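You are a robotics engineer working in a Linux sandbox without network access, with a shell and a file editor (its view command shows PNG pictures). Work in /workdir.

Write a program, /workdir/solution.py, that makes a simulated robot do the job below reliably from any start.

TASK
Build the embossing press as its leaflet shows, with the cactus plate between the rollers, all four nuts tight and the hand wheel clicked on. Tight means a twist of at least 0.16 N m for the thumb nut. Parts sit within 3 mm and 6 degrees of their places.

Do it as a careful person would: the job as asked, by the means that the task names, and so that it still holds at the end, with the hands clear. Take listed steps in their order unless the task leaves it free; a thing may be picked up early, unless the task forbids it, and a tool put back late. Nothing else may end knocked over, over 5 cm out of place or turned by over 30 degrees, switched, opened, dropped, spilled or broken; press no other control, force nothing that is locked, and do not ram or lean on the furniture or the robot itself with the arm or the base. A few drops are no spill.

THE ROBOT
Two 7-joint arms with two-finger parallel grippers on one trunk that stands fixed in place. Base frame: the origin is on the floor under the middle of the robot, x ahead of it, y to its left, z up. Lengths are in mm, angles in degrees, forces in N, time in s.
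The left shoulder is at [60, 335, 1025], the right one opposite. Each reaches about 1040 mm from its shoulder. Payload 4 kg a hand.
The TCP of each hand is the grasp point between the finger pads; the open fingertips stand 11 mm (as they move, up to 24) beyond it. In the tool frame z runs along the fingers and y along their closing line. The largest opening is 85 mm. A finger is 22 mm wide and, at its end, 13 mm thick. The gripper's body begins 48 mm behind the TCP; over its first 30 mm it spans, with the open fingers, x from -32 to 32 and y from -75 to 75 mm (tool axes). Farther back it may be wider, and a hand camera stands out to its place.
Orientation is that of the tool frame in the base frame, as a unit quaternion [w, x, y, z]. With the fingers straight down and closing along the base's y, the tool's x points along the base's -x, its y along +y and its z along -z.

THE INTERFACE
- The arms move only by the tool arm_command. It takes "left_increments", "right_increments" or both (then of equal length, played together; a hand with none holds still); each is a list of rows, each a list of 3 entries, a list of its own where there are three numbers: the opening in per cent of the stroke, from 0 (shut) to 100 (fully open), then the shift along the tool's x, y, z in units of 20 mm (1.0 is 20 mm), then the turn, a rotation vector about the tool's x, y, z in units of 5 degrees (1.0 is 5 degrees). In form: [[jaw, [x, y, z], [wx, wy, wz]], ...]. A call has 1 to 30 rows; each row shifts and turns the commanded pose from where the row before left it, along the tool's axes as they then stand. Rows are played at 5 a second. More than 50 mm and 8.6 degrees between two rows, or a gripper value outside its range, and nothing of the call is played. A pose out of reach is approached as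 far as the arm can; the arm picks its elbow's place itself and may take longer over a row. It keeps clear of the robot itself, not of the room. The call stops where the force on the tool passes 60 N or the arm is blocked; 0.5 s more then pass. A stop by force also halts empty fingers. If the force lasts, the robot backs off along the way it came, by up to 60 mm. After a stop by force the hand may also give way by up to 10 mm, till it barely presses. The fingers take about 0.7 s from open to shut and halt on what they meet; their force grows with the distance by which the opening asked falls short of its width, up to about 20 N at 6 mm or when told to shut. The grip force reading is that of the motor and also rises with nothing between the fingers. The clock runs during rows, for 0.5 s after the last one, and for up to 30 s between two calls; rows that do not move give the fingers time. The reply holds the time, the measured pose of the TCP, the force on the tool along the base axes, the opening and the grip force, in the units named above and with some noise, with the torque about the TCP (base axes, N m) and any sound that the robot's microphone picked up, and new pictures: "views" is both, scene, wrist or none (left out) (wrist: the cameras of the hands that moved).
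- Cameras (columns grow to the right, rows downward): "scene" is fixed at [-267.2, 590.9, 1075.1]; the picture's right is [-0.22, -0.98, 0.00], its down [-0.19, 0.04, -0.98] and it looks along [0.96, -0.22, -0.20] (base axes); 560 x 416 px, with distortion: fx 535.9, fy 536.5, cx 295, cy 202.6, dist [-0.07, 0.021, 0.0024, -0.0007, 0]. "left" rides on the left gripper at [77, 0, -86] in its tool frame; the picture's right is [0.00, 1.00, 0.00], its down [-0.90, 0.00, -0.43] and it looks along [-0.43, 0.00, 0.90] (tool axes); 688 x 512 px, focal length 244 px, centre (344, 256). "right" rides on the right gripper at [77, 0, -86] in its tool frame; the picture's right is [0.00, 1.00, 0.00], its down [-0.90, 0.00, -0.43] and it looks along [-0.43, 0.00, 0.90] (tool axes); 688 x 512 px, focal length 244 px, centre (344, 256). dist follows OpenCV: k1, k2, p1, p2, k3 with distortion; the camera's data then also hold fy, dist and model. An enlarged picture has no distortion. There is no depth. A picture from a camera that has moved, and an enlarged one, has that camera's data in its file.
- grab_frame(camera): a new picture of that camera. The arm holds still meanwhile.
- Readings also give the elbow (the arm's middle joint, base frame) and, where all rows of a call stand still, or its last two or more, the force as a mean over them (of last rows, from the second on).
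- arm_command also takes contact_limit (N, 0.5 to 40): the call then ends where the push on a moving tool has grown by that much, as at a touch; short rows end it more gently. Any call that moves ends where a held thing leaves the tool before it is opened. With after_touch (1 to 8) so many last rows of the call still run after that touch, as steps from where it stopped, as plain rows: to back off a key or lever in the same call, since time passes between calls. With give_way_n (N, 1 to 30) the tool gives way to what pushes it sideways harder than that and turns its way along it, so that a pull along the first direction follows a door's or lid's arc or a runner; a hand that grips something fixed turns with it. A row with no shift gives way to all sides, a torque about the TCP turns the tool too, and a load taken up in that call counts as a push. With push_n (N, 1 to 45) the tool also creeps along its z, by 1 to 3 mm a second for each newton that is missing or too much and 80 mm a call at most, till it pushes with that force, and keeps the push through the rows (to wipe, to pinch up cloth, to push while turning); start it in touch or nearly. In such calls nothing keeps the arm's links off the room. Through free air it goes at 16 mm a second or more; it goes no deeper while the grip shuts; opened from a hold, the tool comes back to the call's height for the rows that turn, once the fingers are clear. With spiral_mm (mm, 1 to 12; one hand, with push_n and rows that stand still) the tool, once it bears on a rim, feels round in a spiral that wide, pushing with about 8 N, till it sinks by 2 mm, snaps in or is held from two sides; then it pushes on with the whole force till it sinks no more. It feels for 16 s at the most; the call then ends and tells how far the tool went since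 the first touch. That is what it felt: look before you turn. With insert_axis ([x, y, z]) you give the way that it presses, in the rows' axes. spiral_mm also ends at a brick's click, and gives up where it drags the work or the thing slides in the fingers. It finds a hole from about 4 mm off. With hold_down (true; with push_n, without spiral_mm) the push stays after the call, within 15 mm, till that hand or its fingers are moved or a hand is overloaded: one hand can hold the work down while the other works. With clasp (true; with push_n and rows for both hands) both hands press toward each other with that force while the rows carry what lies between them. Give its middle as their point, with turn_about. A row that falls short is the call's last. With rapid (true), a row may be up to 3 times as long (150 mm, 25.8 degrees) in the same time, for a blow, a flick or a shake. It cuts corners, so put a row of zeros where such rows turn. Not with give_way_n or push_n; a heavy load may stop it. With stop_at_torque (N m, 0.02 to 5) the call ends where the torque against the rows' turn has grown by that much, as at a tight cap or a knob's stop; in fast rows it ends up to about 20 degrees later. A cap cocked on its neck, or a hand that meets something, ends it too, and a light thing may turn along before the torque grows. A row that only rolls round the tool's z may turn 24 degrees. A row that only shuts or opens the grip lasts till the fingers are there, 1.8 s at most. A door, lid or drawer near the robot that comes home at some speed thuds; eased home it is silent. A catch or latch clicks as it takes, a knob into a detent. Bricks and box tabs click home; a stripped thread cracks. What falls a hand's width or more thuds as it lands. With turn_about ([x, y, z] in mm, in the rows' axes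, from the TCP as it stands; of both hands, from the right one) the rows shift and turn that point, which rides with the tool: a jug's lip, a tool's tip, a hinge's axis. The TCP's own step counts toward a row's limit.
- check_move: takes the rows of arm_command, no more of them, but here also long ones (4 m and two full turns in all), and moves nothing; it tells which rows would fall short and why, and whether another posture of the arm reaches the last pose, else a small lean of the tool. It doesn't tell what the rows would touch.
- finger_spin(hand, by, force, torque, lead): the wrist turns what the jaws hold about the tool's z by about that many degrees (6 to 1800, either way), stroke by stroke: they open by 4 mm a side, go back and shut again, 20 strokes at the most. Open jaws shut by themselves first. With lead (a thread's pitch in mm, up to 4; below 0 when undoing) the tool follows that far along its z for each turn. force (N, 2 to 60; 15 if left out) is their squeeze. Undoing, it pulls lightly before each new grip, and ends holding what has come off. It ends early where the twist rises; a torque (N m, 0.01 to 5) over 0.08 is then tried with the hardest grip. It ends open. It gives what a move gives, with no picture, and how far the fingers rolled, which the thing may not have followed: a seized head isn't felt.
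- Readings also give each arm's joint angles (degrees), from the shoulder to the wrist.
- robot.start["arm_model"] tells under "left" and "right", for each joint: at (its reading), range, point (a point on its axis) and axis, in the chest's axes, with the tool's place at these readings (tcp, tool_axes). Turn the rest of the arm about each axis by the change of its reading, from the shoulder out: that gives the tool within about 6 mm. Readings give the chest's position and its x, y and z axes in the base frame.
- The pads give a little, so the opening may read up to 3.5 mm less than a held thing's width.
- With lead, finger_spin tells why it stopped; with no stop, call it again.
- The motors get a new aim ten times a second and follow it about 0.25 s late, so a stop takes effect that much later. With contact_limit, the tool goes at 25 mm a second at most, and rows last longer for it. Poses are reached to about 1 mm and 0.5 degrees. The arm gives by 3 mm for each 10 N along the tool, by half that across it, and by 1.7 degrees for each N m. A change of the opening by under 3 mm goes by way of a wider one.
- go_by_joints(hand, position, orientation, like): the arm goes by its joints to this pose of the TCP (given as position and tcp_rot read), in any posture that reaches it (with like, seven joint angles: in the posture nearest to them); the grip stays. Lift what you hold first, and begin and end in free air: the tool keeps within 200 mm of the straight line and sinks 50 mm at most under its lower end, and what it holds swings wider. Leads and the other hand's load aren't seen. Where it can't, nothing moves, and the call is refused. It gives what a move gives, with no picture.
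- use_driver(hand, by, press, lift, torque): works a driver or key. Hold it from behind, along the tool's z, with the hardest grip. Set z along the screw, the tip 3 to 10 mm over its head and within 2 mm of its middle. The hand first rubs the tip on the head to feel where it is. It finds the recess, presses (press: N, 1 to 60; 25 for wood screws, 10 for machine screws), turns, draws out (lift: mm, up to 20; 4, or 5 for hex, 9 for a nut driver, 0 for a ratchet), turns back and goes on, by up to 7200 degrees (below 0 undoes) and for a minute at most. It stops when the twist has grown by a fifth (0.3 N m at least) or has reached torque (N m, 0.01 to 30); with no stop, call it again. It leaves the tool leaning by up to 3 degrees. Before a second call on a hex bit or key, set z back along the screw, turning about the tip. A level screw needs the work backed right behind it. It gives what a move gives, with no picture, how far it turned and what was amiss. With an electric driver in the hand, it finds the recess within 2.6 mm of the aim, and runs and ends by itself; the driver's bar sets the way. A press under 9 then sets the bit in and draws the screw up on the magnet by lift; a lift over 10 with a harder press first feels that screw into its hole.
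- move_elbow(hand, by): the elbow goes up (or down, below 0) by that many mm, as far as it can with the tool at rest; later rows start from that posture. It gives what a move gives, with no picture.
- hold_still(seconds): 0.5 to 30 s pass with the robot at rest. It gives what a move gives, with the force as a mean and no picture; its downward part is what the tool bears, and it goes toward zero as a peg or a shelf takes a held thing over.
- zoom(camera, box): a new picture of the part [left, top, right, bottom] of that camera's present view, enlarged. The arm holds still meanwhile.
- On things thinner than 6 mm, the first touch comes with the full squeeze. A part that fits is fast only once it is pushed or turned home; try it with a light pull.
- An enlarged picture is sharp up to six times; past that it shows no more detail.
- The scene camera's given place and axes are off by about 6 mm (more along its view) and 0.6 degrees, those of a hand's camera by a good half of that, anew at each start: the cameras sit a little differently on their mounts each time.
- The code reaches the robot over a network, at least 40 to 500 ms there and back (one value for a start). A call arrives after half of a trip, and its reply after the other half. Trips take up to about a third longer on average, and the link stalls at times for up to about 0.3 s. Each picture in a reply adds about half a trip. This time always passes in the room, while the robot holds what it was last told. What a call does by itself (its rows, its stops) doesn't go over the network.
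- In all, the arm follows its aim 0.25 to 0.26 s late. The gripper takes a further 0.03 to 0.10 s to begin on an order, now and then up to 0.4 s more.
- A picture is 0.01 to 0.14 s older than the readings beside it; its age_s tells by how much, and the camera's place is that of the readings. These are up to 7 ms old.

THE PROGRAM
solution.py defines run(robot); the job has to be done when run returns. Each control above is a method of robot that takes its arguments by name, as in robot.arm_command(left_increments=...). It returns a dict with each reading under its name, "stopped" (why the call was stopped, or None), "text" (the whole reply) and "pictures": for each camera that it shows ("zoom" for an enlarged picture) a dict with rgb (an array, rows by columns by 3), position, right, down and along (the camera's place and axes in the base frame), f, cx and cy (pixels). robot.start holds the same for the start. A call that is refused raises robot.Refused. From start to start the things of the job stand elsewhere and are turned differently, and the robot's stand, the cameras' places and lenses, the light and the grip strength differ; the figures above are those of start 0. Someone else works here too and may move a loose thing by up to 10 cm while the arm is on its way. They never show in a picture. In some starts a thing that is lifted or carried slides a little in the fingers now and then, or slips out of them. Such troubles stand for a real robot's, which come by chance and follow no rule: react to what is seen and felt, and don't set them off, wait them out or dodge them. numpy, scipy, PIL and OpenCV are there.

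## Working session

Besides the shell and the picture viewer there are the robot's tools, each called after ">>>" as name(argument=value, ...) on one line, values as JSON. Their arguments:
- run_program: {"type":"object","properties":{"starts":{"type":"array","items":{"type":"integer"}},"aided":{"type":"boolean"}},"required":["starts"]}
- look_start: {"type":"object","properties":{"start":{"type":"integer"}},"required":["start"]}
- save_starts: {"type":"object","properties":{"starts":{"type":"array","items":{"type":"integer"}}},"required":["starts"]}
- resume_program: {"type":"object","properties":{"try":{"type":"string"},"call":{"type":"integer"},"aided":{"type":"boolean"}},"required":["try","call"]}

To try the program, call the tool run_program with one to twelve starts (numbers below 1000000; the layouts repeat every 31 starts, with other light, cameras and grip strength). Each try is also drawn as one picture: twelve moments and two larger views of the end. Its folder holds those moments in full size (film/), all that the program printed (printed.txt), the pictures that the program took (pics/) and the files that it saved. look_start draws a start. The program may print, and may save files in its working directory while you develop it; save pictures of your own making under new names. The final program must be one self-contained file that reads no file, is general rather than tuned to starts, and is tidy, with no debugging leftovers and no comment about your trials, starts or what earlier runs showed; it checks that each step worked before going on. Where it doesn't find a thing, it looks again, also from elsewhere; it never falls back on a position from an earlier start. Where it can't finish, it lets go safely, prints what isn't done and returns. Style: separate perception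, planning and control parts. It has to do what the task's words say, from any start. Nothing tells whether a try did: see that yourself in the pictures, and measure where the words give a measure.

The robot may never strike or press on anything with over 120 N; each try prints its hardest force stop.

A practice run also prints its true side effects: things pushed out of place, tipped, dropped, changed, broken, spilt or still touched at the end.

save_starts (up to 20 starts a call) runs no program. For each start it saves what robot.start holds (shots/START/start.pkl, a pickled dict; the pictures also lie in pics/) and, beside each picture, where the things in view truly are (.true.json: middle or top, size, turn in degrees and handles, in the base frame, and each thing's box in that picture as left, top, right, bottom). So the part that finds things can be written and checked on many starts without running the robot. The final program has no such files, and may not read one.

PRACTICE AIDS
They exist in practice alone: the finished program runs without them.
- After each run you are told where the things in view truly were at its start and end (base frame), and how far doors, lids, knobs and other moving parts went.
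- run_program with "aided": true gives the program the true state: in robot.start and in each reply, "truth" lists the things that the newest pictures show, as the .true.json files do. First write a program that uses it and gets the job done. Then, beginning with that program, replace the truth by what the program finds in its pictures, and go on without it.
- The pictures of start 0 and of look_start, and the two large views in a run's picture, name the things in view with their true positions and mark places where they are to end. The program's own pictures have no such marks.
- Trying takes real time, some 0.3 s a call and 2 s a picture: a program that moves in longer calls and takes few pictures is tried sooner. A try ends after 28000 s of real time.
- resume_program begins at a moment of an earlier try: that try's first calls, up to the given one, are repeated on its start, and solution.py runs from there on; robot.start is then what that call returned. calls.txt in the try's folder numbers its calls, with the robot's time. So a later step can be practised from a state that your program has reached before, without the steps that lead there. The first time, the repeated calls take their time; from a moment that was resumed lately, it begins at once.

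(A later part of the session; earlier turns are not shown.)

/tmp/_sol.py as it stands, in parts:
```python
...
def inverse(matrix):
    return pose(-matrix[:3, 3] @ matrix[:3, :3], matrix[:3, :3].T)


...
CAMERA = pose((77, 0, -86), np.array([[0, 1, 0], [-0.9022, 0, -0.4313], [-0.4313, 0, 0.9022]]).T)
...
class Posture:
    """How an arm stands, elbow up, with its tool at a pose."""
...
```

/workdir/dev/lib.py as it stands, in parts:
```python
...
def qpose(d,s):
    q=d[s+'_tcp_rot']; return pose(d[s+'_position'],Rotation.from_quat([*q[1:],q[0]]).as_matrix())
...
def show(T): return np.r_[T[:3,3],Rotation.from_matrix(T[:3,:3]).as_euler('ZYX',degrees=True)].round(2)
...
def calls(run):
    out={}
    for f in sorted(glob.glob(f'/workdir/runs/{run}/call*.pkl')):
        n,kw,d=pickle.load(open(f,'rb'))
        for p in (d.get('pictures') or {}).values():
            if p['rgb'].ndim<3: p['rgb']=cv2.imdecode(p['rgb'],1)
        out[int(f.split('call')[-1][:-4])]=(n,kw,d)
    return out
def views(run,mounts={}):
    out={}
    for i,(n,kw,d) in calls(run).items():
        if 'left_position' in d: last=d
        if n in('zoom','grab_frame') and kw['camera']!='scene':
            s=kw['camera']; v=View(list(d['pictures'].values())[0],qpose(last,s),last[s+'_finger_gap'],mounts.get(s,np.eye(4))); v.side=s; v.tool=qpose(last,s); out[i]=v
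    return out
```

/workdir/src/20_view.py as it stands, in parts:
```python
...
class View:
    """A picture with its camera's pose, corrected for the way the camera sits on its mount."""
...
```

```bash
cd /workdir; cat src/40_planning.py src/60_arm.py; cat /tmp/exp2.py; cat dev/log.py dev/lib.py dev/evalscene.py dev/build.py
```

```text
# ======================================================================================
# Planning: reach, clearance and paths
# ======================================================================================

SHOULDERS = {"left": np.array([60.0, 335.0, 1025.0]), "right": np.array([60.0, -335.0, 1025.0])}
UPPER_ARM, FOREARM, HAND = 421.0, 314.4, 309.5
JOINT_RADIUS = 65.0


def pointing(direction, camera_side):
    """The tool's axes with the fingers along a direction and the camera toward a side."""
    y = unit(np.cross(direction, camera_side))
    return np.array([np.cross(y, direction), y, direction]).T


def level(azimuth):
    return rotation(azimuth * Z)[:, 0]


class Posture:
    """How an arm stands, elbow up, with its tool at a pose."""

    def __init__(self, side, tool):
        self.wrist = tool[:3, 3] - HAND * tool[:3, 2]
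        span = self.wrist - SHOULDERS[side]
        self.stretch = length(span)
        along = (UPPER_ARM ** 2 - FOREARM ** 2 + self.stretch ** 2) / (2 * self.stretch)
        up = unit(Z - unit(span) * unit(span)[2])
        self.elbow = SHOULDERS[side] + along * unit(span) + np.sqrt(max(UPPER_ARM ** 2 - along ** 2, 0)) * up
        forearm = unit(self.wrist - self.elbow) @ tool[:3, :3]
        self.bend = float(np.degrees(np.arccos(forearm[2])))
        self.roll = -heading(forearm)

    @property
    def spare(self):
        """How far the arm is from its nearest limit; below 0 the pose is out of reach."""
        return min((718 - self.stretch) / 2, (self.stretch - 290) / 2, 111 - self.bend, self.bend - 20,
                   160 - abs(self.roll))


class Obstacles:
    """What a hand has to keep clear of: surface points of things, and the walls as planes."""

    def __init__(self, clouds, walls):
        self.points = np.vstack([np.zeros((0, 3)), *clouds])
        self.walls = np.array(walls)

    def from_boxes(self, boxes, tool, limit):
        """The least distance from boxes, given in the tool's axes, to a thing or a wall."""
        places, halves = (np.array(column) for column in zip(*boxes))
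        centres, axes = places[:, :3, 3], places[:, :3, :3]
        normals = self.walls[:, :3] @ tool[:3, :3]
        gaps = (self.walls[:, :3] @ tool[:3, 3] + self.walls[:, 3] + centres @ normals.T
                - (abs(normals @ axes) * halves[:, None]).sum(2))
        extents = (abs(axes) * halves[:, None]).sum(2) + limit
        local = apply(inverse(tool), self.points)
        local = local[((local > (centres - extents).min(0)) & (local < (centres + extents).max(0))).all(1)]
        beyond = abs((local - centres[:, None]) @ axes) - halves[:, None]
        distances = np.linalg.norm(np.maximum(beyond, 0), axis=2) + np.minimum(beyond.max(2), 0)
        return float(min(gaps.min() - 4, distances.min(initial=limit)))

    def from_arm(self, side, tool):
        """The least distance from the wrist and the elbow to a wall, less a margin for the elbow's drift."""
        posture = Posture(side, tool)
        joints = np.array([posture.wrist, posture.elbow]) @ self.walls[:, :3].T + self.walls[:, 3]
        return float((joints.min(1) - JOINT_RADIUS - [5, 25]).min())

    def clearance(self, side, tool, boxes, limit=15.0):
        return min(self.from_arm(side, tool), self.from_boxes(boxes, tool, limit))


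def interpolate(start, goal, twist_turns=0, stride=40.0, arc=8.0):
    """Evenly spaced poses from start to goal: the fingers swing the short way while the hand rolls."""
    tilt = swing(start[:3, 2], goal[:3, 2])
    twist = heading((rotation(tilt) @ start[:3, :3]).T @ goal[:3, 0]) + 360 * twist_turns
    travel = goal[:3, 3] - start[:3, 3]
    count = int(np.ceil(max(1, length(travel) / stride, np.hypot(twist, length(tilt)) / arc)))
    return [pose(start[:3, 3] + share * travel,
                 rotation(share * tilt) @ start[:3, :3] @ rotation(share * twist * Z))
            for share in np.arange(1, count + 1) / count]


def straight(side, start, roll, goal, stride=40.0):
    """A straight way that rolls the hand in the direction which keeps the wrist within its range."""
    tilt = swing(start[:3, 2], goal[:3, 2])
    twist = heading((rotation(tilt) @ start[:3, :3]).T @ goal[:3, 0])
    return interpolate(start, goal, round((Posture(side, goal).roll - roll - twist) / 360), stride)


def plan_path(side, start, roll, goal, boxes, obstacles, hub, margin=10.0, stride=40.0):
    """The lowest of a few simple ways between two poses that keeps clear, as a list of poses, or None."""
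    def lifted(tool, height):
        return moved(tool, max(0.0, height - tool[2, 3]) * Z)

    def routes():
        yield []
        lowest = min(start[2, 3], goal[2, 3])
        for height in lowest + np.array([30, 70, 120, 180, 250]):
            yield [lifted(start, height), lifted(goal, height)]
            for axes in (start[:3, :3], goal[:3, :3]):
                yield [lifted(start, height), pose((*hub[:2], height), axes), lifted(goal, height)]
            turns = [pose((*hub[:2], height), tool[:3, :3]) for tool in (start, goal)]
            yield [lifted(start, height), *turns, lifted(goal, height)]
            yield [*turns]

    def passable(tool):
        posture = Posture(side, tool)
        return (posture.stretch < 724 and posture.stretch > 270 and posture.bend < 114
                and obstacles.clearance(side, tool, boxes) >= needed)

    needed = min([margin] + [obstacles.clearance(side, tool, boxes) - 1.5 for tool in (start, goal)])
    for stops in routes():
        if any(abs(Posture(side, stop).roll) > 168 and difference(stop, start)[1] > 1 for stop in stops):
            continue
        path, here, here_roll = [], start, roll
        for stop in [*stops, goal]:
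            if max(difference(here, stop)) > 0.01:
                path += straight(side, here, here_roll, stop, stride)
                here, here_roll = stop, Posture(side, stop).roll
        checked = [tool for a, b in itertools.pairwise([start, *path]) for tool in interpolate(a, b, stride=20)]
        if all(passable(tool) for tool in checked[::4] + checked):
            return path
    return None


def viewpoints(side, target, distance, directions, obstacles, wish, elevations=(15, 25, 5)):
    """Tool poses from which the hand's camera sees the target, the most fitting first.

    Directions run from the camera to the target. An elevation is the angle at which the target then
    stands above the middle of the picture, where the fingers don't hide it. wish rates a tool pose.
    """
    found = []
    for (rank, direction), azimuth, elevation in itertools.product(enumerate(directions), range(0, 360, 20), elevations):
        axes = pointing(direction, level(azimuth)) @ rotation((25.5 - elevation) * Y)
        tool = pose(target - distance * direction - axes @ CAMERA[:3, 3], axes)
        spare = Posture(side, tool).spare
        if spare > 3:
            found.append((wish(tool) + 10 * rank + 2 * max(0, 15 - spare), len(found), tool))
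    boxes = hand_boxes(FULL_GAP)
    for _, _, tool in sorted(found):
        if obstacles.clearance(side, tool, boxes, 25) >= 20 and tool[2, 3] > BENCH_HEIGHT + 50:
            yield tool


def parking_poses(side, obstacles):
    """Poses that keep an idle arm out of the other's way, the most fitting first."""
    outward = 1 if side == "left" else -1
    rated = []
    for azimuth in range(-70, 41, 10):
        direction = level(outward * azimuth)
        tool = pose(SHOULDERS[side] + 290 * direction + 60 * Z, pointing(-Z, direction))
        room = min(obstacles.clearance(side, tool, hand_boxes(FULL_GAP), 110), 110)
        rated.append((-room - 0.2 * azimuth, azimuth, tool))
    return [tool for _, _, tool in sorted(rated)]


# ======================================================================================
# Control: one arm
# ======================================================================================

class Trouble(Exception):
    """A step didn't go as planned."""


def tool_pose(reply, side):
    w, x, y, z = reply[side + "_tcp_rot"]
    return pose(reply[side + "_position"], Rotation.from_quat([x, y, z, w]).as_matrix())


class Arm:
    """Moves one arm, keeps track of where it was told to be, and takes its pictures."""

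    def __init__(self, robot, side):
        self.robot, self.side = robot, side
        self.mount = np.eye(4)
        self.opening = FULL_GAP
        self.read(robot.start)
        self.aim = self.tool

    def read(self, reply):
        self.reply = reply
        self.tool = tool_pose(reply, self.side)
        self.gap = reply[self.side + "_finger_gap"]
        self.force = np.array(reply[self.side + "_force"])
        self.roll = reply[self.side + "_joint angles"][6] * (1 if self.side == "left" else -1)

    def play(self, poses, opening=None, **options):
        """Runs through the poses; tells whether the last one was reached without a stop."""
        if opening is not None:
            self.opening = float(np.clip(opening, 0, FULL_GAP))
        steps = [inverse(a) @ b for a, b in itertools.pairwise([self.aim, *poses])]
        rows = [[100 * self.opening / FULL_GAP, (step[:3, 3] / 20).tolist(), (rotation_vector(step) / 5).tolist()]
                for step in steps]
        for first in range(0, len(rows), 30):
            self.read(self.robot.arm_command(**{self.side + "_increments": rows[first:first + 30]}, **options))
            self.aim = poses[first:first + 30][-1]
            if self.reply["stopped"] or any(words in self.reply["text"] for words in ("out of reach", "measured one")):
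                self.aim = self.tool
                return False
        return True

    def move(self, goal, stride=40.0, **options):
        return self.play(interpolate(self.aim, goal, stride=stride), **options)

    def view(self, picture):
        return View(picture, self.tool, self.gap, self.mount)

    def zoom(self, points):
        """An enlarged picture that takes in the points, as far as the camera sees them."""
        local = apply(inverse(self.tool @ CAMERA @ self.mount), points)
        size = np.array([688, 512])
        pixels = np.clip(local[:, :2] / np.maximum(local[:, 2:], 1) * 244.3 + size / 2, 0, size)
        low, high = pixels.min(0), pixels.max(0)
        half = size * np.clip(((high - low) / size).max(), 1 / 6, 1) / 2
        centre = np.clip((low + high) / 2, half, size - half)
        box = [int(round(value)) for value in (*(centre - half), *(centre + half))]
        return self.view(self.robot.zoom(camera=self.side, box=box)["pictures"]["zoom"])
ZONES=[((0,10),(140,160)),((260,-20),(150,120)),((290,190),(120,140)),((-240,-20),(130,120)),((-300,190),(120,150))]
def run(robot):
    arms={s:Arm(robot,s) for s in SHOULDERS}
    V=[arms[s].view(robot.start['pictures'][s]) for s in arms]+[View(robot.start['pictures']['scene'])]
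    F=find_frame(V)
    F=max((fit(FRAME,F@turn(Z,a),[v],(10,5,3,2),LEVEL) for a in (-3,0,3) for v in V[:2]),key=lambda f:f.support*min(f.count,300)).place
    walls=[np.array(w)@inverse(F) for w in ([-1,0,0,395],[0,-1,0,362])]
    back=Shape(15).box((-900,400),(130,360),(0,265),'x',False); left=Shape(15).box((-900,-340),(-100,110),(0,130),'x',False)
    ob=Obstacles([apply(F,s.cloud) for s in (FRAME,back,left)],walls)
    main=min(arms,key=lambda s:length(SHOULDERS[s]-F[:3,3])); A=arms[main]; B=arms['left' if main=='right' else 'right']
    hub=apply(F,(0,-60,0)); rec={}
    def go(a,goals):
        for g in itertools.islice(goals,6):
            p=plan_path(a.side,a.aim,a.roll,g,hand_boxes(FULL_GAP),ob,hub)
            if p is not None:
                P=Posture(a.side,g); note('go',show(inverse(F)@g),len(p),P.stretch,P.bend,P.roll); a.play(p); return True
        note('no path'); return False
    def dirs(a,target,slants):
        out=unit((target-SHOULDERS[a.side])*[1,1,0])
        return [rotation(s*np.cross(out,Z))@-Z for s in slants]
    def calibrate(a):
        C=apply(F,(0,0,40)); vs=[]; ids=[]
        for roll,lean in ((-90,(15,15)),(0,(0,-5)),(90,(-15,15)),(0,(0,30))):
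            ds=[rotation(F[:3,:3]@[lean[1],lean[0],0])@d for d in dirs(a,C,(0,15,30))]
            if go(a,viewpoints(a.side,C,250,ds,ob,lambda t:abs(Posture(a.side,t).roll-roll)/3)):
                vs.append(a.zoom(apply(F,FRAME.corners))); ids.append(robot._n)
        rec['cal'+a.side]=ids
    go(B,iter(parking_poses(B.side,ob)))
    calibrate(A)
    todo=[]
    for a in (A,B):
        for k,(c,h) in enumerate(ZONES):
            if k in rec: continue
            C=apply(F,(*c,0))
            if go(a,viewpoints(a.side,C,390,dirs(a,C,(0,10,20,28)),ob,lambda t:difference(t,a.aim)[1]/6,(20,10))):
                a.zoom(apply(F,[(c[0]+s*h[0],c[1]+t*h[1],0) for s in SIGNS for t in SIGNS])); rec[k]=robot._n
                if k in (0,4,2): robot.grab_frame(camera=a.side)
        if all(k in rec for k in range(5)) or a is B: break
        go(A,iter(parking_poses(A.side,ob))); calibrate(B)
    _pk.dump((F,rec),open('rec.pkl','wb')); print(rec)


import pickle as _pk, time as _tm, traceback as _tb, builtins as _bi, sys as _sys
class _Log:
    def __init__(s,robot):
        s._r=robot; s.start=robot.start; s.Refused=robot.Refused; s._n=0
        _pk.dump(('start',{},robot.start),open('call000.pkl','wb'))
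    def __getattr__(s,name):
        def f(**kw):
            t=_tm.time(); d=getattr(s._r,name)(**kw); s._n+=1
            k={a:(b if 'increments' not in a else len(b)) for a,b in kw.items()}
            side=kw.get('hand') or next((a.split('_')[0] for a in kw if 'increments' in a),None)
            extra=[l for l in d['text'].split('\n') if not l.startswith(('left_','right_','t:','chest','joints allow')) and 'joints allow' not in l]
            rd=f"{d[side+'_position']} F{d[side+'_force']} T{d[side+'_torque']} gap {d[side+'_finger_gap']} j7 {d[side+'_joint angles'][6]} j6 {d[side+'_joint angles'][5]}" if side and side+'_position' in d else ''
            if name=='zoom': extra=[]; k={}
            note(f'#{s._n} {name} {k} t={d.get("t")} r{_tm.time()-t:.1f} {rd} {" | ".join(extra)}')
            q=dict(d)
            if q.get('pictures'): q['pictures']={c:dict(p,rgb=cv2.imencode('.jpg',p['rgb'],[1,98,cv2.IMWRITE_JPEG_SAMPLING_FACTOR,0x111111])[1]) for c,p in q['pictures'].items()}
            _pk.dump((name,kw,q),open(f'call{s._n:03d}.pkl','wb'))
            return d
        return f
_f=None
def note(*a):
    global _f
    if _f is None: _f=open('log.txt','w')
    with np.printoptions(precision=2,suppress=True,linewidth=200): print(*a,file=_f,flush=True)
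def show(T): return np.r_[T[:3,3],Rotation.from_matrix(T[:3,:3]).as_euler('ZYX',degrees=True)].round(2)
_run=run
def run(robot):
    t=_tm.time()
    try: _run(_Log(robot))
    except Exception:
        note(_tb.format_exc()); print(_tb.format_exc()[-600:])
    note('real',_tm.time()-t,'cpu',_tm.process_time())
import glob,sys,pickle,json,os,time
_src=''.join(open(f).read() for f in sorted(glob.glob('/workdir/src/*.py')))
open('/tmp/_sol.py','w').write(_src)
exec(compile(_src,'/tmp/_sol.py','exec'))
sys.path.insert(0,'/workdir/dev')
from zs import sheet
np.set_printoptions(precision=2,suppress=True,linewidth=170)
def qpose(d,s):
    q=d[s+'_tcp_rot']; return pose(d[s+'_position'],Rotation.from_quat([*q[1:],q[0]]).as_matrix())
def bright(rgb):
    im=rgb.astype(np.float32); return np.ascontiguousarray((255*np.clip(im/np.percentile(im,99.5),0,1)**.8).astype(np.uint8))
def draw(view,items,im=None,hand=False,col=(255,0,255),r=12):
    im=bright(view.rgb) if im is None else im
    for shape,place in items:
        P,_=shape.edges(apply(inverse(place),view.eye))
        for u in view.project(apply(place,P)):
            if abs(u).max()<3000: cv2.circle(im,tuple(np.round(u*16).astype(int).tolist()),r,col,-1,cv2.LINE_AA,4)
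    if hand:
        c,_=cv2.findContours((view.clear<.5).astype(np.uint8),cv2.RETR_LIST,cv2.CHAIN_APPROX_NONE); cv2.drawContours(im,c,-1,(0,255,0),1)
    return im
def show(T): return np.r_[T[:3,3],Rotation.from_matrix(T[:3,:3]).as_euler('ZYX',degrees=True)].round(2)
def truth(s):
    th={}
    for c in ['scene','left','right']:
        for t in json.load(open(f'/workdir/shots/{s%31}/pics/000_{c}.true.json'))['things']:
            th[(t['name'],tuple(t.get('centre',t.get('top',[]))))]=t
    return th
def note(*a): pass
def calls(run):
    out={}
    for f in sorted(glob.glob(f'/workdir/runs/{run}/call*.pkl')):
        n,kw,d=pickle.load(open(f,'rb'))
        for p in (d.get('pictures') or {}).values():
            if p['rgb'].ndim<3: p['rgb']=cv2.imdecode(p['rgb'],1)
        out[int(f.split('call')[-1][:-4])]=(n,kw,d)
    return out
def views(run,mounts={}):
    out={}
    for i,(n,kw,d) in calls(run).items():
        if 'left_position' in d: last=d
        if n in('zoom','grab_frame') and kw['camera']!='scene':
            s=kw['camera']; v=View(list(d['pictures'].values())[0],qpose(last,s),last[s+'_finger_gap'],mounts.get(s,np.eye(4))); v.side=s; v.tool=qpose(last,s); out[i]=v
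    return out
import sys; sys.path.insert(0,'/workdir/dev')
import lib
from lib import *
D=pickle.load(open('/workdir/dev/cal12.pkl','rb'))
args=sys.argv[1:]; verbose='-v' in args; args=[a for a in args if a!='-v']
if verbose: lib.note=print
ims=[]
for s in map(int,args):
    side,m,F,rec=D[s]; V=views(f'012_start{s}',{side:m}); sc=Scene(F); t=time.time()
    sc.things+=[Thing(LEAFLET,p) for p in find_leaflets([V[rec[k]] for k in range(5)],F)]
    for k in (3,4): sc.update(V[rec[k]],[BOARD])
    for k in range(5):
        if verbose: print('view',k)
        sc.update(V[rec[k]])
    T=truth(s); out=[]; used=set()
    for th in sc.things:
        p=show(inverse(F)@th.place); key=th.kind.name.split()[-1]
        c=[(length(np.array(c)-th.position),n,c) for (n,c) in T if th.kind.name.split()[-1] in n and (key!='roller' or th.kind.name==n) and (key!='block' or ('wheel' in n)==('wheel' in th.kind.name))]
        tilt=angle(th.place[:3,2],Z); e=min(c) if c else (99,None,None)
        if e[0]<20:
            used.add(e[1:]); q=th.position+(th.place[:3,1]*(-9.5 if th.kind is STEEL_ROLLER else 3.75 if th.kind is WHEEL else 0)); d=q-e[2]; tt=T[e[1:]].get('tilt',0)
            if th.kind.round_axis is Y: tt=tilt
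            bad=length(d)>2.5 or min(abs(tilt-tt),abs(180-tilt-tt) if th.kind in (FEED_TABLE,CAP_BAR) else 99)>3 or th.score<.7
            if bad and th.kind in PARTS or verbose: out.append(f'{th.kind.name} {th.score:.2f} d{d.round(1)} tilt {tilt:.0f}/{tt:.0f}')
        elif th.kind not in PARTS: out.append(f'{key[:4]} {th.score:.2f} {p[[0,1,3]].round().astype(int).tolist()}')
        else: out.append(f'EXTRA {th.kind.name} {th.score:.2f} {p.round().astype(int).tolist()}')
    out+=[f'MISSING {n} {apply(inverse(F),c).round().astype(int).tolist()}' for (n,c) in T if (n,c) not in used and any(k in n for k in('bearing','roller','feed','embossing plate','cap bar','nut','wheel'))]
    print(s,f'{time.time()-t:.0f}s','; '.join(out))
    ims+=[(f'{s}/{k}',draw(V[rec[k]],[(t.kind.shape,t.place) for t in sc.things],r=16)) for k in range(5)]
sheet(ims[:10],cols=3 if len(ims)==5 else 4,s=.9 if len(ims)==5 else .7,gain=False)
import glob,sys,re
src=''.join(open(f).read() for f in sorted(glob.glob('/workdir/src/*.py')))
if sys.argv[1:]==['final']:
    src=''.join(l for l in src.splitlines(True) if not l.lstrip().startswith('note('))
else:
    for f in sys.argv[1:]: src+='\n\n'+open(f).read()
    src+=open('/workdir/dev/log.py').read()
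open('/workdir/solution.py','w').write(src); compile(src,'solution.py','exec'); print(len(src.splitlines()),'lines')
```

```bash
cd /workdir; export OMP_NUM_THREADS=1 OPENBLAS_NUM_THREADS=1; (python3 dev/evalscene.py 0 1 3 8 11 > /tmp/e1.txt 2>&1 &) ; python3 dev/evalscene.py 18 23 28 29 30 > /tmp/e2.txt 2>&1; sleep 8; cat /tmp/e1.txt /tmp/e2.txt
```

```text
0 30s leaf 1.00 [-634, 164, 0]; leaf 1.00 [84, 160, 0]; boar 0.64 [-411, 1, 0]; cactus plate 0.89 d[ 0.3  1.6 -0.7] tilt 6/0; thumb nut 0.73 d[3.5 0.9 5.2] tilt 28/0; EXTRA thumb nut 0.51 [-88, -78, 7, -180, 0, -180]; steel roller 0.70 d[ 0.  -0.1  0. ] tilt 0/0; hand wheel 0.62 d[-0.6 -0.   0. ] tilt 15/15; feed table 0.76 d[-0.  -2.6  0.1] tilt 0/0; bearing block 0.83 d[-0.7  2.9 -0.1] tilt 0/0; EXTRA thumb nut 0.55 [259, 137, 25, -168, -64, 77]; black roller 0.70 d[-1.4 -2.4 -8. ] tilt 0/0; feed table 0.76 d[-0.4 -0.4  0.5] tilt 4/14; cap bar 0.59 d[-1.5  1.   0.5] tilt 12/0; thumb nut 0.68 d[ 1.5  0.5 -0. ] tilt 0/0
1 23s leaf 1.00 [101, 169, 1]; leaf 1.00 [-641, 158, 0]; boar 0.74 [-409, -5, 0]; cactus plate 0.88 d[ 0.5 -2.6 -6.9] tilt 19/0; EXTRA hand wheel 0.74 [280, 131, 60, -10, -14, -3]; feed table 0.65 d[-2.7 -0.5 -0.2] tilt 0/0; cap bar 0.90 d[-1.2 -0.3 11.1] tilt 16/14; EXTRA thumb nut 0.64 [254, -58, 14, 129, -90, -149]; EXTRA cactus plate 0.66 [-178, 241, 20, -89, 8, 3]; EXTRA thumb nut 0.57 [-144, 278, 73, -112, -51, 179]; MISSING thumb nut [-247, 122, 5]; MISSING red hand wheel [280, 135, 32]; MISSING roller cradle [-209, -21, 6]
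3 27s leaf 1.00 [3, 163, 0]; leaf 1.00 [-634, 162, 0]; boar 0.66 [-408, 1, 0]; cap bar 0.60 d[-1.3 13.5 -0. ] tilt 0/0; hand wheel 0.69 d[-2.4 -0.9  0.1] tilt 0/0; bearing block 0.67 d[-1.1  0.7 -0. ] tilt 0/0; bearing block 0.78 d[-2.5 -2.1 -0. ] tilt 0/0; EXTRA bearing block 0.76 [185, -2, 21, -27, -80, 168]; EXTRA thumb nut 0.53 [218, -104, 7, 180, 0, 180]; black roller 0.68 d[ 0.  -1.6 -0.1] tilt 0/0; thumb nut 0.77 d[1.5 0.7 5.6] tilt 9/0; cap bar 0.91 d[-2. -2. -0.] tilt 0/0; thumb nut 0.70 d[0.4 3.3 1. ] tilt 90/90
8 26s leaf 1.00 [-1, 165, 0]; leaf 1.00 [-688, 212, -1]; boar 0.53 [-410, 1, 0]; cactus plate 0.91 d[-2.5  0.3  0. ] tilt 0/0; black roller 0.79 d[ 0.8  3.3 -0.1] tilt 0/0; cap bar 0.90 d[-0.5  0.4  1.2] tilt 8/0; hand wheel 0.64 d[-0.1  0.4  0.1] tilt 0/0; feed table 0.83 d[ 0.8 -0.9  3.5] tilt 14/16; EXTRA thumb nut 0.78 [-312, 134, 8, -179, 0, 0]; EXTRA thumb nut 0.76 [-264, 107, 15, 76, -20, 32]; cap bar 0.86 d[-1.5  0.6  4.1] tilt 8/0; EXTRA thumb nut 0.81 [-242, 255, 8, 180, 0, 0]; EXTRA thumb nut 0.51 [-306, 109, 13, -40, -90, -37]; EXTRA thumb nut 0.55 [-285, 112, 13, -32, -90, 136]; MISSING wheel block [284, 160, 7]
11 32s leaf 1.00 [2, 163, 0]; leaf 1.00 [-645, 159, 0]; boar 0.58 [-411, -3, 0]; hand wheel 0.67 d[-0.1  0.7  4.4] tilt 15/15; cap bar 0.90 d[0.2 0.7 0.9] tilt 5/0; black roller 0.72 d[-1.3  1.4 -8. ] tilt 0/0; steel roller 0.75 d[-1.9 -5.3 -9.1] tilt 14/14; cap bar 0.87 d[0.3 0.8 4.2] tilt 15/0
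18 28s leaf 1.00 [-646, 162, 0]; leaf 1.00 [10, 164, 1]; boar 0.62 [-411, 0, 0]; cactus plate 0.83 d[1.6 2.5 0.1] tilt 0/0; feed table 0.88 d[-0.1  1.  -2.3] tilt 7/7; EXTRA thumb nut 0.61 [40, -64, 13, 115, -90, 122]; EXTRA thumb nut 0.53 [-34, -58, 60, 55, -79, -176]; hand wheel 0.75 d[-5.6  6.2 14.1] tilt 1/1; black roller 0.77 d[-1.   2.9 -0.1] tilt 0/0; cap bar 0.95 d[-1.2  2.4 -0.6] tilt 10/0
23 24s leaf 1.00 [65, 164, 0]; leaf 1.00 [-639, 160, 0]; boar 0.65 [-411, 0, 0]; cactus plate 0.91 d[ 1.9  1.7 -0.1] tilt 0/0; cap bar 0.64 d[ 0.8  1.3 -0. ] tilt 0/0; EXTRA thumb nut 0.53 [13, -77, 12, 90, -90, -72]; hand wheel 0.71 d[0.  0.7 5.4] tilt 28/28; bearing block 0.94 d[-0.8  2.5 -0. ] tilt 0/0; black roller 0.77 d[-1.7  2.1 -0.1] tilt 0/0; steel roller 0.61 d[11.7 13.6 -0. ] tilt 0/0
28 19s leaf 1.00 [-18, 164, 1]; leaf 1.00 [-632, 96, 3]; boar 0.69 [-407, 0, 0]; EXTRA thumb nut 0.63 [-45, -68, 11, 44, -79, -176]; bearing block 0.87 d[-0.5 -2.7 -0. ] tilt 0/0; EXTRA thumb nut 0.62 [253, -76, 12, 51, -90, -155]; steel roller 0.63 d[19.2 -1.1  0.1] tilt 0/0; MISSING red hand wheel [250, 109, 31]
29 31s leaf 1.00 [-15, 122, 0]; leaf 1.00 [-639, 159, 0]; boar 0.71 [-411, -3, 0]; cactus plate 0.84 d[  1.3  -3.  -11.8] tilt 6/33; cap bar 0.86 d[-0.8  0.3  2.5] tilt 3/0; bearing block 0.92 d[-2.8 -1.3 -0. ] tilt 0/0; EXTRA thumb nut 0.68 [2, -49, 81, 7, -40, -101]; hand wheel 0.65 d[-1.2 -0.4  0. ] tilt 1/1; EXTRA cactus plate 0.90 [207, 237, 26, -94, 14, -8]; EXTRA thumb nut 0.53 [-121, -67, 7, -180, 0, 0]; steel roller 0.69 d[0.5 0.5 0. ] tilt 0/0
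30 29s leaf 1.00 [-1, 163, 0]; leaf 1.00 [-639, 171, -4]; boar 0.73 [-409, -4, 0]; cactus plate 0.94 d[ 1.8  0.6 -2.7] tilt 8/0; EXTRA thumb nut 0.64 [-21, 59, 14, -32, -60, 124]; hand wheel 0.74 d[-0.1 -1.2 10.5] tilt 14/14; EXTRA bearing block 0.63 [302, 169, 13, 131, -7, 80]; EXTRA thumb nut 0.71 [199, 113, 24, -77, -39, -106]; MISSING steel roller [-198, -57, 21]; MISSING yellow cap bar [-326, 289, 3]
```

View /workdir/start0/pics/000_scene.png

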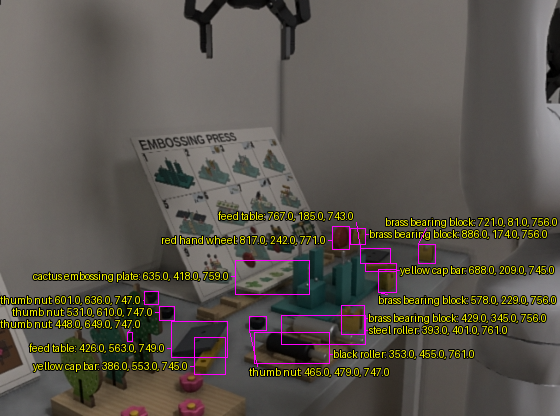

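```bash
cd /workdir; export OMP_NUM_THREADS=1 OPENBLAS_NUM_THREADS=1; python3 dev/evalscene.py 28 >/dev/null; cat dev/zs.py
```

```text
import sys,glob,pickle,cv2,numpy as np
def pics(run):
    out={}
    for f in sorted(glob.glob(glob.glob(f'/workdir/runs/{run}*')[0]+'/call*.pkl')):
        n,kw,d=pickle.load(open(f,'rb'))
        if n=='zoom': out[int(f[-7:-4])]=dict(d['pictures']['zoom'],side=kw['camera'])
    return out
def sheet(ims,name='/workdir/view/a.png',cols=3,s=1.0,gain=True):
    o=[]
    for lab,im in ims:
        im=im[:,:,::-1].astype(np.float32)
        if gain: im=255*np.clip(im/np.percentile(im,99.5),0,1)**0.8
        im=im.astype(np.uint8)
        h,w=int(512*s),int(688*s); k=min(h/im.shape[0],w/im.shape[1]); im=cv2.resize(im,None,fx=k,fy=k,interpolation=cv2.INTER_AREA)
        c=np.zeros((h,w,3),np.uint8); c[:im.shape[0],:im.shape[1]]=im[:h,:w]; cv2.putText(c,str(lab),(5,20),0,0.6,(0,255,255),2); o.append(c)
    while len(o)%cols: o.append(np.zeros_like(o[0]))
    cv2.imwrite(name,np.vstack([np.hstack(o[i:i+cols]) for i in range(0,len(o),cols)]))
if __name__=='__main__':
    P=pics(sys.argv[1]); a,b=int(sys.argv[2]),int(sys.argv[3]); print(list(P))
    sheet([(k,P[k]['rgb']) for k in P if a<=k<=b],cols=int(sys.argv[4]),s=float(sys.argv[5]))
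```

View /workdir/view/a.png

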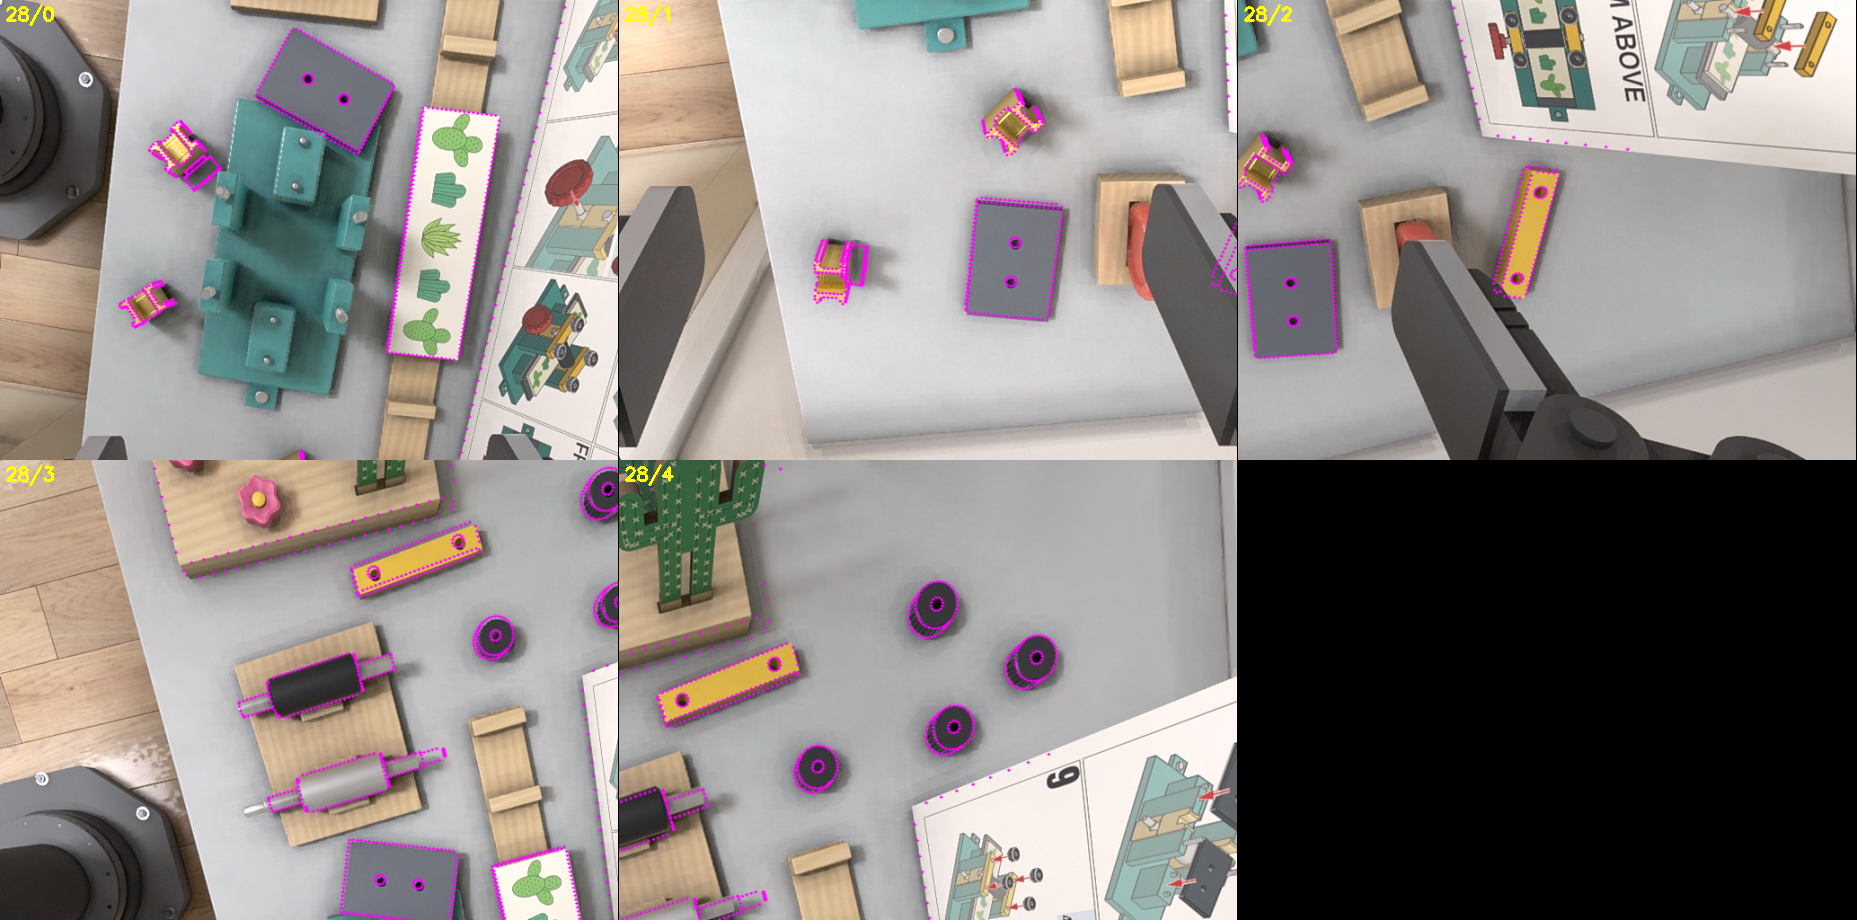

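```bash
cd /workdir; export OMP_NUM_THREADS=1 OPENBLAS_NUM_THREADS=1; cat > /tmp/t1.py <<'E'
import sys; sys.path.insert(0,'/workdir/dev')
from lib import *
for s in (0,28):
    C=calls(f'012_start{s}'); d=C[0][2]
    for side in ('left','right'):
        p=d['pictures'][side]; v=View(p,qpose(d,side)); print(side,show(inverse(CAMERA)@v.in_tool),p['f'],p['cx'],p['cy'],list(p))
    V=views(f'012_start{s}')
    for i,v in V.items(): print(i,C[i][0],show(inverse(CAMERA)@v.in_tool),round(v.focal),v.centre)
print(C[0][2]['text'][:300]); print(list(C[0][2]))
print(C[2][2]['text'])
E
python3 /tmp/t1.py; cat runs/012_start28/log.txt | cut -c1-220 | head -30
```

```text
left [-0.5  -0.72  2.04 -0.    0.01 -0.11] 244.3 344.0 256.0 ['position', 'right', 'down', 'along', 'f', 'cx', 'cy', 'age_s', 'rgb']
right [ 0.33  0.76 -0.13  0.16  0.21  0.  ] 244.3 344.0 256.0 ['position', 'right', 'down', 'along', 'f', 'cx', 'cy', 'age_s', 'rgb']
3 zoom [-0.09  0.4   1.89  0.15  0.1  -0.  ] 797 [266.9 501.7]
5 zoom [ 0.41 -0.43  1.77 -0.12  0.07 -0.12] 539 [334.7 553.2]
7 zoom [ 0.29 -2.82  0.67  0.02 -0.09 -0.17] 662 [286.6 451.9]
9 zoom [ 0.45 -0.95  0.97  0.12 -0.04  0.  ] 512 [354.  536.5]
11 zoom [-0.83  0.36  1.38  0.04 -0.16  0.07] 489 [363.5 475.5]
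12 grab_frame [-0.78  0.22  1.54  0.02 -0.13  0.05] 244 [343.5 255.5]
14 zoom [ 0.45 -0.16  2.4   0.02 -0.04  0.07] 549 [352.5 374.5]
16 zoom [ 0.2  -0.71  0.96 -0.    0.24  0.3 ] 532 [360.9 448.2]
17 grab_frame [ 0.37 -0.75  1.29  0.04  0.22  0.27] 244 [343.5 255.5]
19 zoom [-0.36  1.28  0.87  0.07 -0.02  0.06] 586 [351.9 376.6]
21 zoom [ 1.23 -1.81  1.57 -0.14  0.08  0.03] 458 [359.4 464.5]
22 grab_frame [ 1.29 -1.66  1.52 -0.15  0.07  0.05] 244 [343.5 255.5]
left [-1.46 -0.25  4.15  0.09  0.12  0.1 ] 244.3 344.0 256.0 ['position', 'right', 'down', 'along', 'f', 'cx', 'cy', 'age_s', 'rgb']
right [-0.4   2.34  1.07  0.06  0.03  0.06] 244.3 344.0 256.0 ['position', 'right', 'down', 'along', 'f', 'cx', 'cy', 'age_s', 'rgb']
3 zoom [ 1.44 -0.78  1.53  0.17  0.08  0.14] 568 [362.1 504.2]
5 zoom [ 0.59 -1.01  0.24 -0.08 -0.02  0.03] 695 [347.8 625.3]
7 zoom [ 0.05  0.99  0.53 -0.05  0.02  0.17] 775 [405.3 485.4]
9 zoom [ 0.64 -1.12 -1.43 -0.12  0.    0.16] 683 [391. 475.]
11 zoom [ 1.49 -0.42 -0.2  -0.09 -0.    0.07] 585 [327.9 377.5]
12 grab_frame [ 1.36 -0.27 -0.07 -0.11  0.05  0.04] 244 [343.5 255.5]
14 zoom [ 0.95  0.56  0.42 -0.09 -0.05  0.21] 736 [322.4  71.8]
16 zoom [-0.1  -3.14  0.56 -0.03  0.01 -0.05] 718 [-82.8 137.9]
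17 grab_frame [-0.07 -3.05  0.58 -0.01  0.02 -0.03] 244 [343.5 255.5]
19 zoom [ 1.72  0.81  0.48 -0.02 -0.03  0.01] 578 [384.9 496.7]
21 zoom [-0.15 -0.47  0.42  0.04  0.    0.15] 638 [ 49.6 668.2]
22 grab_frame [-0.25 -0.43  0.32  0.04  0.02  0.15] 244 [343.5 255.5]
t: 0.0
left_position: [451.9, 85.2, 1097.1]
left_tcp_rot: [0.001, 0.0, 1.0, -0.001]
left_force: [-0.6, 0.5, -0.3]
left_torque: [-0.02, -0.02, -0.01]
left_finger_gap: 85.4
left_gripper_force: 0.1
left_joint angles: [19.4, 22.1, -19.8, 71.0, 7.3, 88.1, 141.9]
left_elbow: [208.0, 286.2, 1416.9]
right_p
['stopped', 'text', 't', 'left_position', 'left_tcp_rot', 'left_force', 'left_torque', 'left_finger_gap', 'left_gripper_force', 'left_joint angles', 'left_elbow', 'right_position', 'right_tcp_rot', 'right_force', 'right_torque', 'right_finger_gap', 'right_gripper_force', 'right_joint angles', 'right_elbow', 'chest position', 'chest axes', 'pictures', 'arm_model']
t: 13.3
left_position: [280.6, 521.3, 1084.6]
left_tcp_rot: [-0.004, 0.939, 0.344, -0.001]
left_force: [0.1, 0.5, -0.1]
left_torque: [-0.02, -0.02, 0.0]
left_finger_gap: 85.4
left_gripper_force: 0.0
left_joint angles: [-19.4, -3.3, 20.0, 102.4, 1.5, 80.7, -1.0]
left_elbow: [37.4, 327.0, 1444.6]
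right_position: [562.0, -251.2, 906.1]
right_tcp_rot: [-0.049, 0.847, 0.498, 0.18]
right_force: [0.1, -0.8, -0.9]
right_torque: [0.0, -0.03, -0.02]
right_finger_gap: 85.0
right_gripper_force: 0.0
right_joint angles: [147.4, -32.1, 137.5, 106.2, 11.7, 33.2, 49.7]
right_elbow: [253.9, -437.2, 1382.3]
right joints allow a turn about the tool's z of: [250.0, -170.0]
chest position: [0.5, -1.1, 1024.2]
chest axes: [[1.0, 0.0, 0.0], [0.0, 1.0, 0.0], [0.0, 0.0, 1.0]]
go [-669.68 -350.82  345.88  129.71   -0.06 -179.95] 28 469.71294425425407 80.66209558308685 5.184864773096998e-15
#1 arm_command {'left_increments': 28} t=9.5 r6.6 [280.9, 521.8, 1084.7] F[0.3, 0.0, 0.2] T[-0.06, -0.01, -0.03] gap 85.4 j7 -0.9 j6 80.8 
go [104.96 -75.57 165.55 151.85 -20.95 174.01] 16 453.67834196520596 35.75826000842459 -81.10544966716606
#2 arm_command {'right_increments': 16} t=13.3 r3.4 [562.0, -251.2, 906.1] F[0.1, -0.8, -0.9] T[0.0, -0.03, -0.02] gap 85.0 j7 49.7 j6 33.2 
#3 zoom {} t=None r1.3  
go [  26.03  -57.27  208.92  109.84    4.17 -178.23] 7 612.8360239613246 77.05894190535115 -3.9267748995037146
#4 arm_command {'right_increments': 7} t=15.7 r1.9 [579.3, -173.1, 947.4] F[0.1, 0.1, 0.0] T[0.03, -0.02, -0.01] gap 85.0 j7 -13.0 j6 80.1 
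#5 zoom {} t=None r2.7  
go [-55.26 -93.05 161.73  74.88 -29.26 169.51] 7 508.0301007817592 51.67667191234298 86.91858559247241
#6 arm_command {'right_increments': 7} t=18.3 r2.2 [553.6, -110.6, 909.1] F[-0.6, 0.0, 0.4] T[-0.02, -0.01, -0.02] gap 85.0 j7 -95.7 j6 97.2 right hand out of reach, approached as far as the arm can: row 6 (row 6: joint 
#7 zoom {} t=None r1.0  
go [  23.82  -27.91  198.69 -113.85   17.09  168.06] 21 506.1393656435365 37.05166495547906 -138.12530815626695
#8 arm_command {'right_increments': 21} t=23.4 r5.5 [607.1, -161.5, 942.5] F[0.9, -0.2, -0.3] T[0.06, 0.06, 0.01] gap 85.0 j7 85.3 j6 90.8 the right forearm leant on something, up to 36 N | hardest press of base, trunk o
#9 zoom {} t=None r1.4  
go [  50.87   18.59  286.48 -170.28  -15.58  179.98] 9 681.5903663112585 91.63630474650472 -94.45824817868619
#10 arm_command {'right_increments': 9} t=26.0 r2.6 [652.1, -197.9, 1028.1] F[1.2, 0.9, 0.2] T[-0.03, -0.05, 0.0] gap 85.0 j7 61.6 j6 106.1 the right forearm leant on something, up to 47 N | hardest press of base, trunk 
#11 zoom {} t=None r2.5  
#12 grab_frame {'camera': 'right'} t=None r1.0  taken
go [ 283.48  -84.44  296.97  109.7    -5.54 -179.93] 11 574.8630062079847 73.48536243754661 -33.545480112720426
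#13 arm_command {'right_increments': 11} t=27.8 r1.3 [630.7, -245.7, 1028.4] F[-1.0, 0.6, -0.5] T[-0.02, 0.03, -0.02] gap 85.0 j7 42.3 j6 104.0 the right forearm leant on something, up to 28 N | hardest press of base, tr
#14 zoom {} t=None r1.4  
go [283.33  71.47 280.72  90.05 -15.42 178.71] 11 644.8218128946343 68.0521497529837 -9.256500032629601
#15 arm_command {'right_increments': 11} t=30.0 r2.3 [647.1, -246.1, 1023.2] F[-0.3, 0.2, 0.7] T[-0.06, 0.01, -0.02] gap 85.0 j7 33.7 j6 102.5 the right upper arm leant on something, up to 66 N | hardest press of base, t
#16 zoom {} t=None r2.1  
#17 grab_frame {'camera': 'right'} t=None r1.1  taken
go [-189.22  -29.19  286.48  169.71  -15.58 -179.99] 8 678.3381596051461 80.00631240319478 -51.995604420474294
#18 arm_command {'right_increments': 8} t=32.5 r1.8 [613.0, -27.4, 1023.1] F[0.0, -0.4, -0.4] T[0.03, 0.03, -0.01] gap 85.0 j7 23.4 j6 92.7 right hand out of reach, approached as far as the arm can: row 7 (row 7: joint 1
#19 zoom {} t=None r1.5  
go [-203.41   55.29  255.78  130.96  -25.35  177.09] 5 658.8847265150287 56.03461125847962 -9.852107240364603
#20 arm_command {'right_increments': 5} t=33.5 r0.8 [616.5, -27.2, 1023.1] F[0.7, -0.4, -0.2] T[-0.01, 0.02, 0.0] gap 85.0 j7 22.5 j6 91.9 right hand out of reach, approached as far as the arm can: row 1 (row 1: joint 1 
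```

```bash
cd /workdir; grep -h -o "#[0-9]* arm_command.*\(leant\|out of reach\).*" runs/012_start*/log.txt | cut -c1-600 | sed 's/{.*j6 [0-9.-]*//' | head -12; for d in runs/012_start*; do echo $d $(grep -c "leant" $d/log.txt) $(grep -c "out of reach" $d/log.txt); done
cat > /tmp/t1.py <<'E'
import sys; sys.path.insert(0,'/workdir/dev')
from lib import *
for s in (28,):
    C=calls(f'012_start{s}')
    for i,(n,kw,d) in C.items():
        if 'right_elbow' in d:
            P=Posture('right',qpose(d,'right')); print(i,d['right_joint angles'],d['right_elbow'],P.elbow.round(),round(P.roll),round(P.bend))
for j in C[0][2]['arm_model']['right']['joints'] if 'joints' in C[0][2]['arm_model']['right'] else C[0][2]['arm_model']['right'].items(): print(j)
E
python3 /tmp/t1.py
```

```text
#15 arm_command  right hand out of reach, approached as far as the arm can: row 1 (row 1: joint 1, 7 at its end (1 is at the shoulder); short by 6.0 mm and 6.0 degrees)
#6 arm_command  right hand out of reach, approached as far as the arm can: row 6 (row 6: joint 1 at its end (1 is at the shoulder); short by 7.0 mm and 3.0 degrees)
#8 arm_command  the right forearm leant on something, up to 36 N | hardest press of base, trunk or arm so far: 36 N
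#10 arm_command  the right forearm leant on something, up to 47 N | hardest press of base, trunk or arm so far: 44 N
#13 arm_command  the right forearm leant on something, up to 28 N | hardest press of base, trunk or arm so far: 44 N | stops so far: 1 | stopped in row 4 (right hand): the arm was blocked (forearm on something outside); the commanded pose is now the measured one
#15 arm_command  the right upper arm leant on something, up to 66 N | hardest press of base, trunk or arm so far: 64 N | stops so far: 2 | stopped in row 3 (right hand): the arm was blocked (upper arm on something outside); the commanded pose is now the measured one
#18 arm_command  right hand out of reach, approached as far as the arm can: row 7 (row 7: joint 1 at its end (1 is at the shoulder); short by 32.0 mm and 1.0 degrees) | hardest press of base, trunk or arm so far: 64 N | stops so far: 2
#20 arm_command  right hand out of reach, approached as far as the arm can: row 1 (row 1: joint 1 at its end (1 is at the shoulder); short by 23.0 mm and 7.0 degrees) | hardest press of base, trunk or arm so far: 64 N | stops so far: 2
runs/012_start0 0 0
runs/012_start1 0 1
runs/012_start11 0 0
runs/012_start17 0 0
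runs/012_start18 0 0
runs/012_start23 0 0
runs/012_start28 4 3
runs/012_start29 0 0
runs/012_start3 0 0
runs/012_start30 0 0
runs/012_start4 0 0
runs/012_start8 0 0
0 [118.0, -25.3, 89.9, 86.6, 25.4, 93.0, 153.3] [153.0, -475.2, 1407.0] [ 114. -335. 1443.] -180 87
1 [118.0, -25.4, 89.8, 86.6, 25.4, 93.0, 153.3] [150.6, -479.1, 1406.2] [ 114. -335. 1443.] -180 87
2 [147.4, -32.1, 137.5, 106.2, 11.7, 33.2, 49.7] [253.9, -437.2, 1382.3] [ 247. -334. 1402.] -80 36
4 [173.2, -44.7, 137.8, 69.3, 26.4, 80.1, -13.0] [352.6, -353.7, 1327.1] [ 316. -259. 1350.] -4 77
6 [175.4, -63.5, 95.0, 92.8, 83.5, 97.2, -95.7] [429.4, -346.0, 1217.7] [ 249. -191. 1373.] 65 52
8 [155.5, -70.8, 76.7, 96.0, 87.9, 90.8, 85.3] [420.1, -485.1, 1167.3] [ 246. -271. 1397.] -137 37
10 [162.0, -66.7, 79.4, 47.1, 64.2, 106.1, 61.6] [427.8, -439.3, 1196.9] [ 352. -309. 1327.] -95 91
13 [153.6, -64.4, 80.2, 57.6, 61.8, 104.0, 42.3] [401.7, -486.7, 1212.0] [ 321. -324. 1355.] -81 86
15 [155.4, -63.9, 83.5, 55.3, 62.5, 102.5, 33.7] [406.8, -476.2, 1215.5] [ 330. -321. 1348.] -70 85
18 [175.5, -61.0, 91.1, 54.9, 58.5, 92.7, 23.4] [425.7, -346.4, 1232.1] [ 313. -227. 1343.] -56 79
20 [175.3, -61.0, 91.2, 55.2, 58.7, 91.9, 22.5] [425.7, -347.4, 1232.7] [ 313. -227. 1343.] -55 78
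('at', [117.98, -25.34, 89.86, 86.59, 25.41, 93.05, 153.32])
('range', [[-175.0, 175.0], [-126.0, 126.0], [-175.0, 175.0], [2.0, 145.0], [-175.0, 175.0], [-117.0, 117.0], [-175.0, 175.0]])
('point', [[60.0, -330.0, -128.4], [64.7, -327.5, 0.0], [112.6, -404.0, 190.1], [152.2, -478.5, 383.0], [335.5, -380.1, 397.2], [429.9, -332.5, 403.0], [430.1, -332.3, 235.5]])
('axis', [[0.0, 0.0, 1.0], [-0.8831, -0.4691, 0.0], [-0.2008, 0.378, -0.9038], [-0.4261, 0.797, 0.4281], [-0.8925, -0.4477, -0.0549], [-0.4484, 0.8938, -0.0005], [-0.0018, -0.0003, 1.0]])
('slides', [False, False, False, False, False, False, False])
('tcp', [430.4, -332.2, 93.5])
('tool_axes', [[-1.0, 0.0007, -0.0018], [0.0007, 1.0, 0.0003], [0.0018, 0.0003, -1.0]])
```

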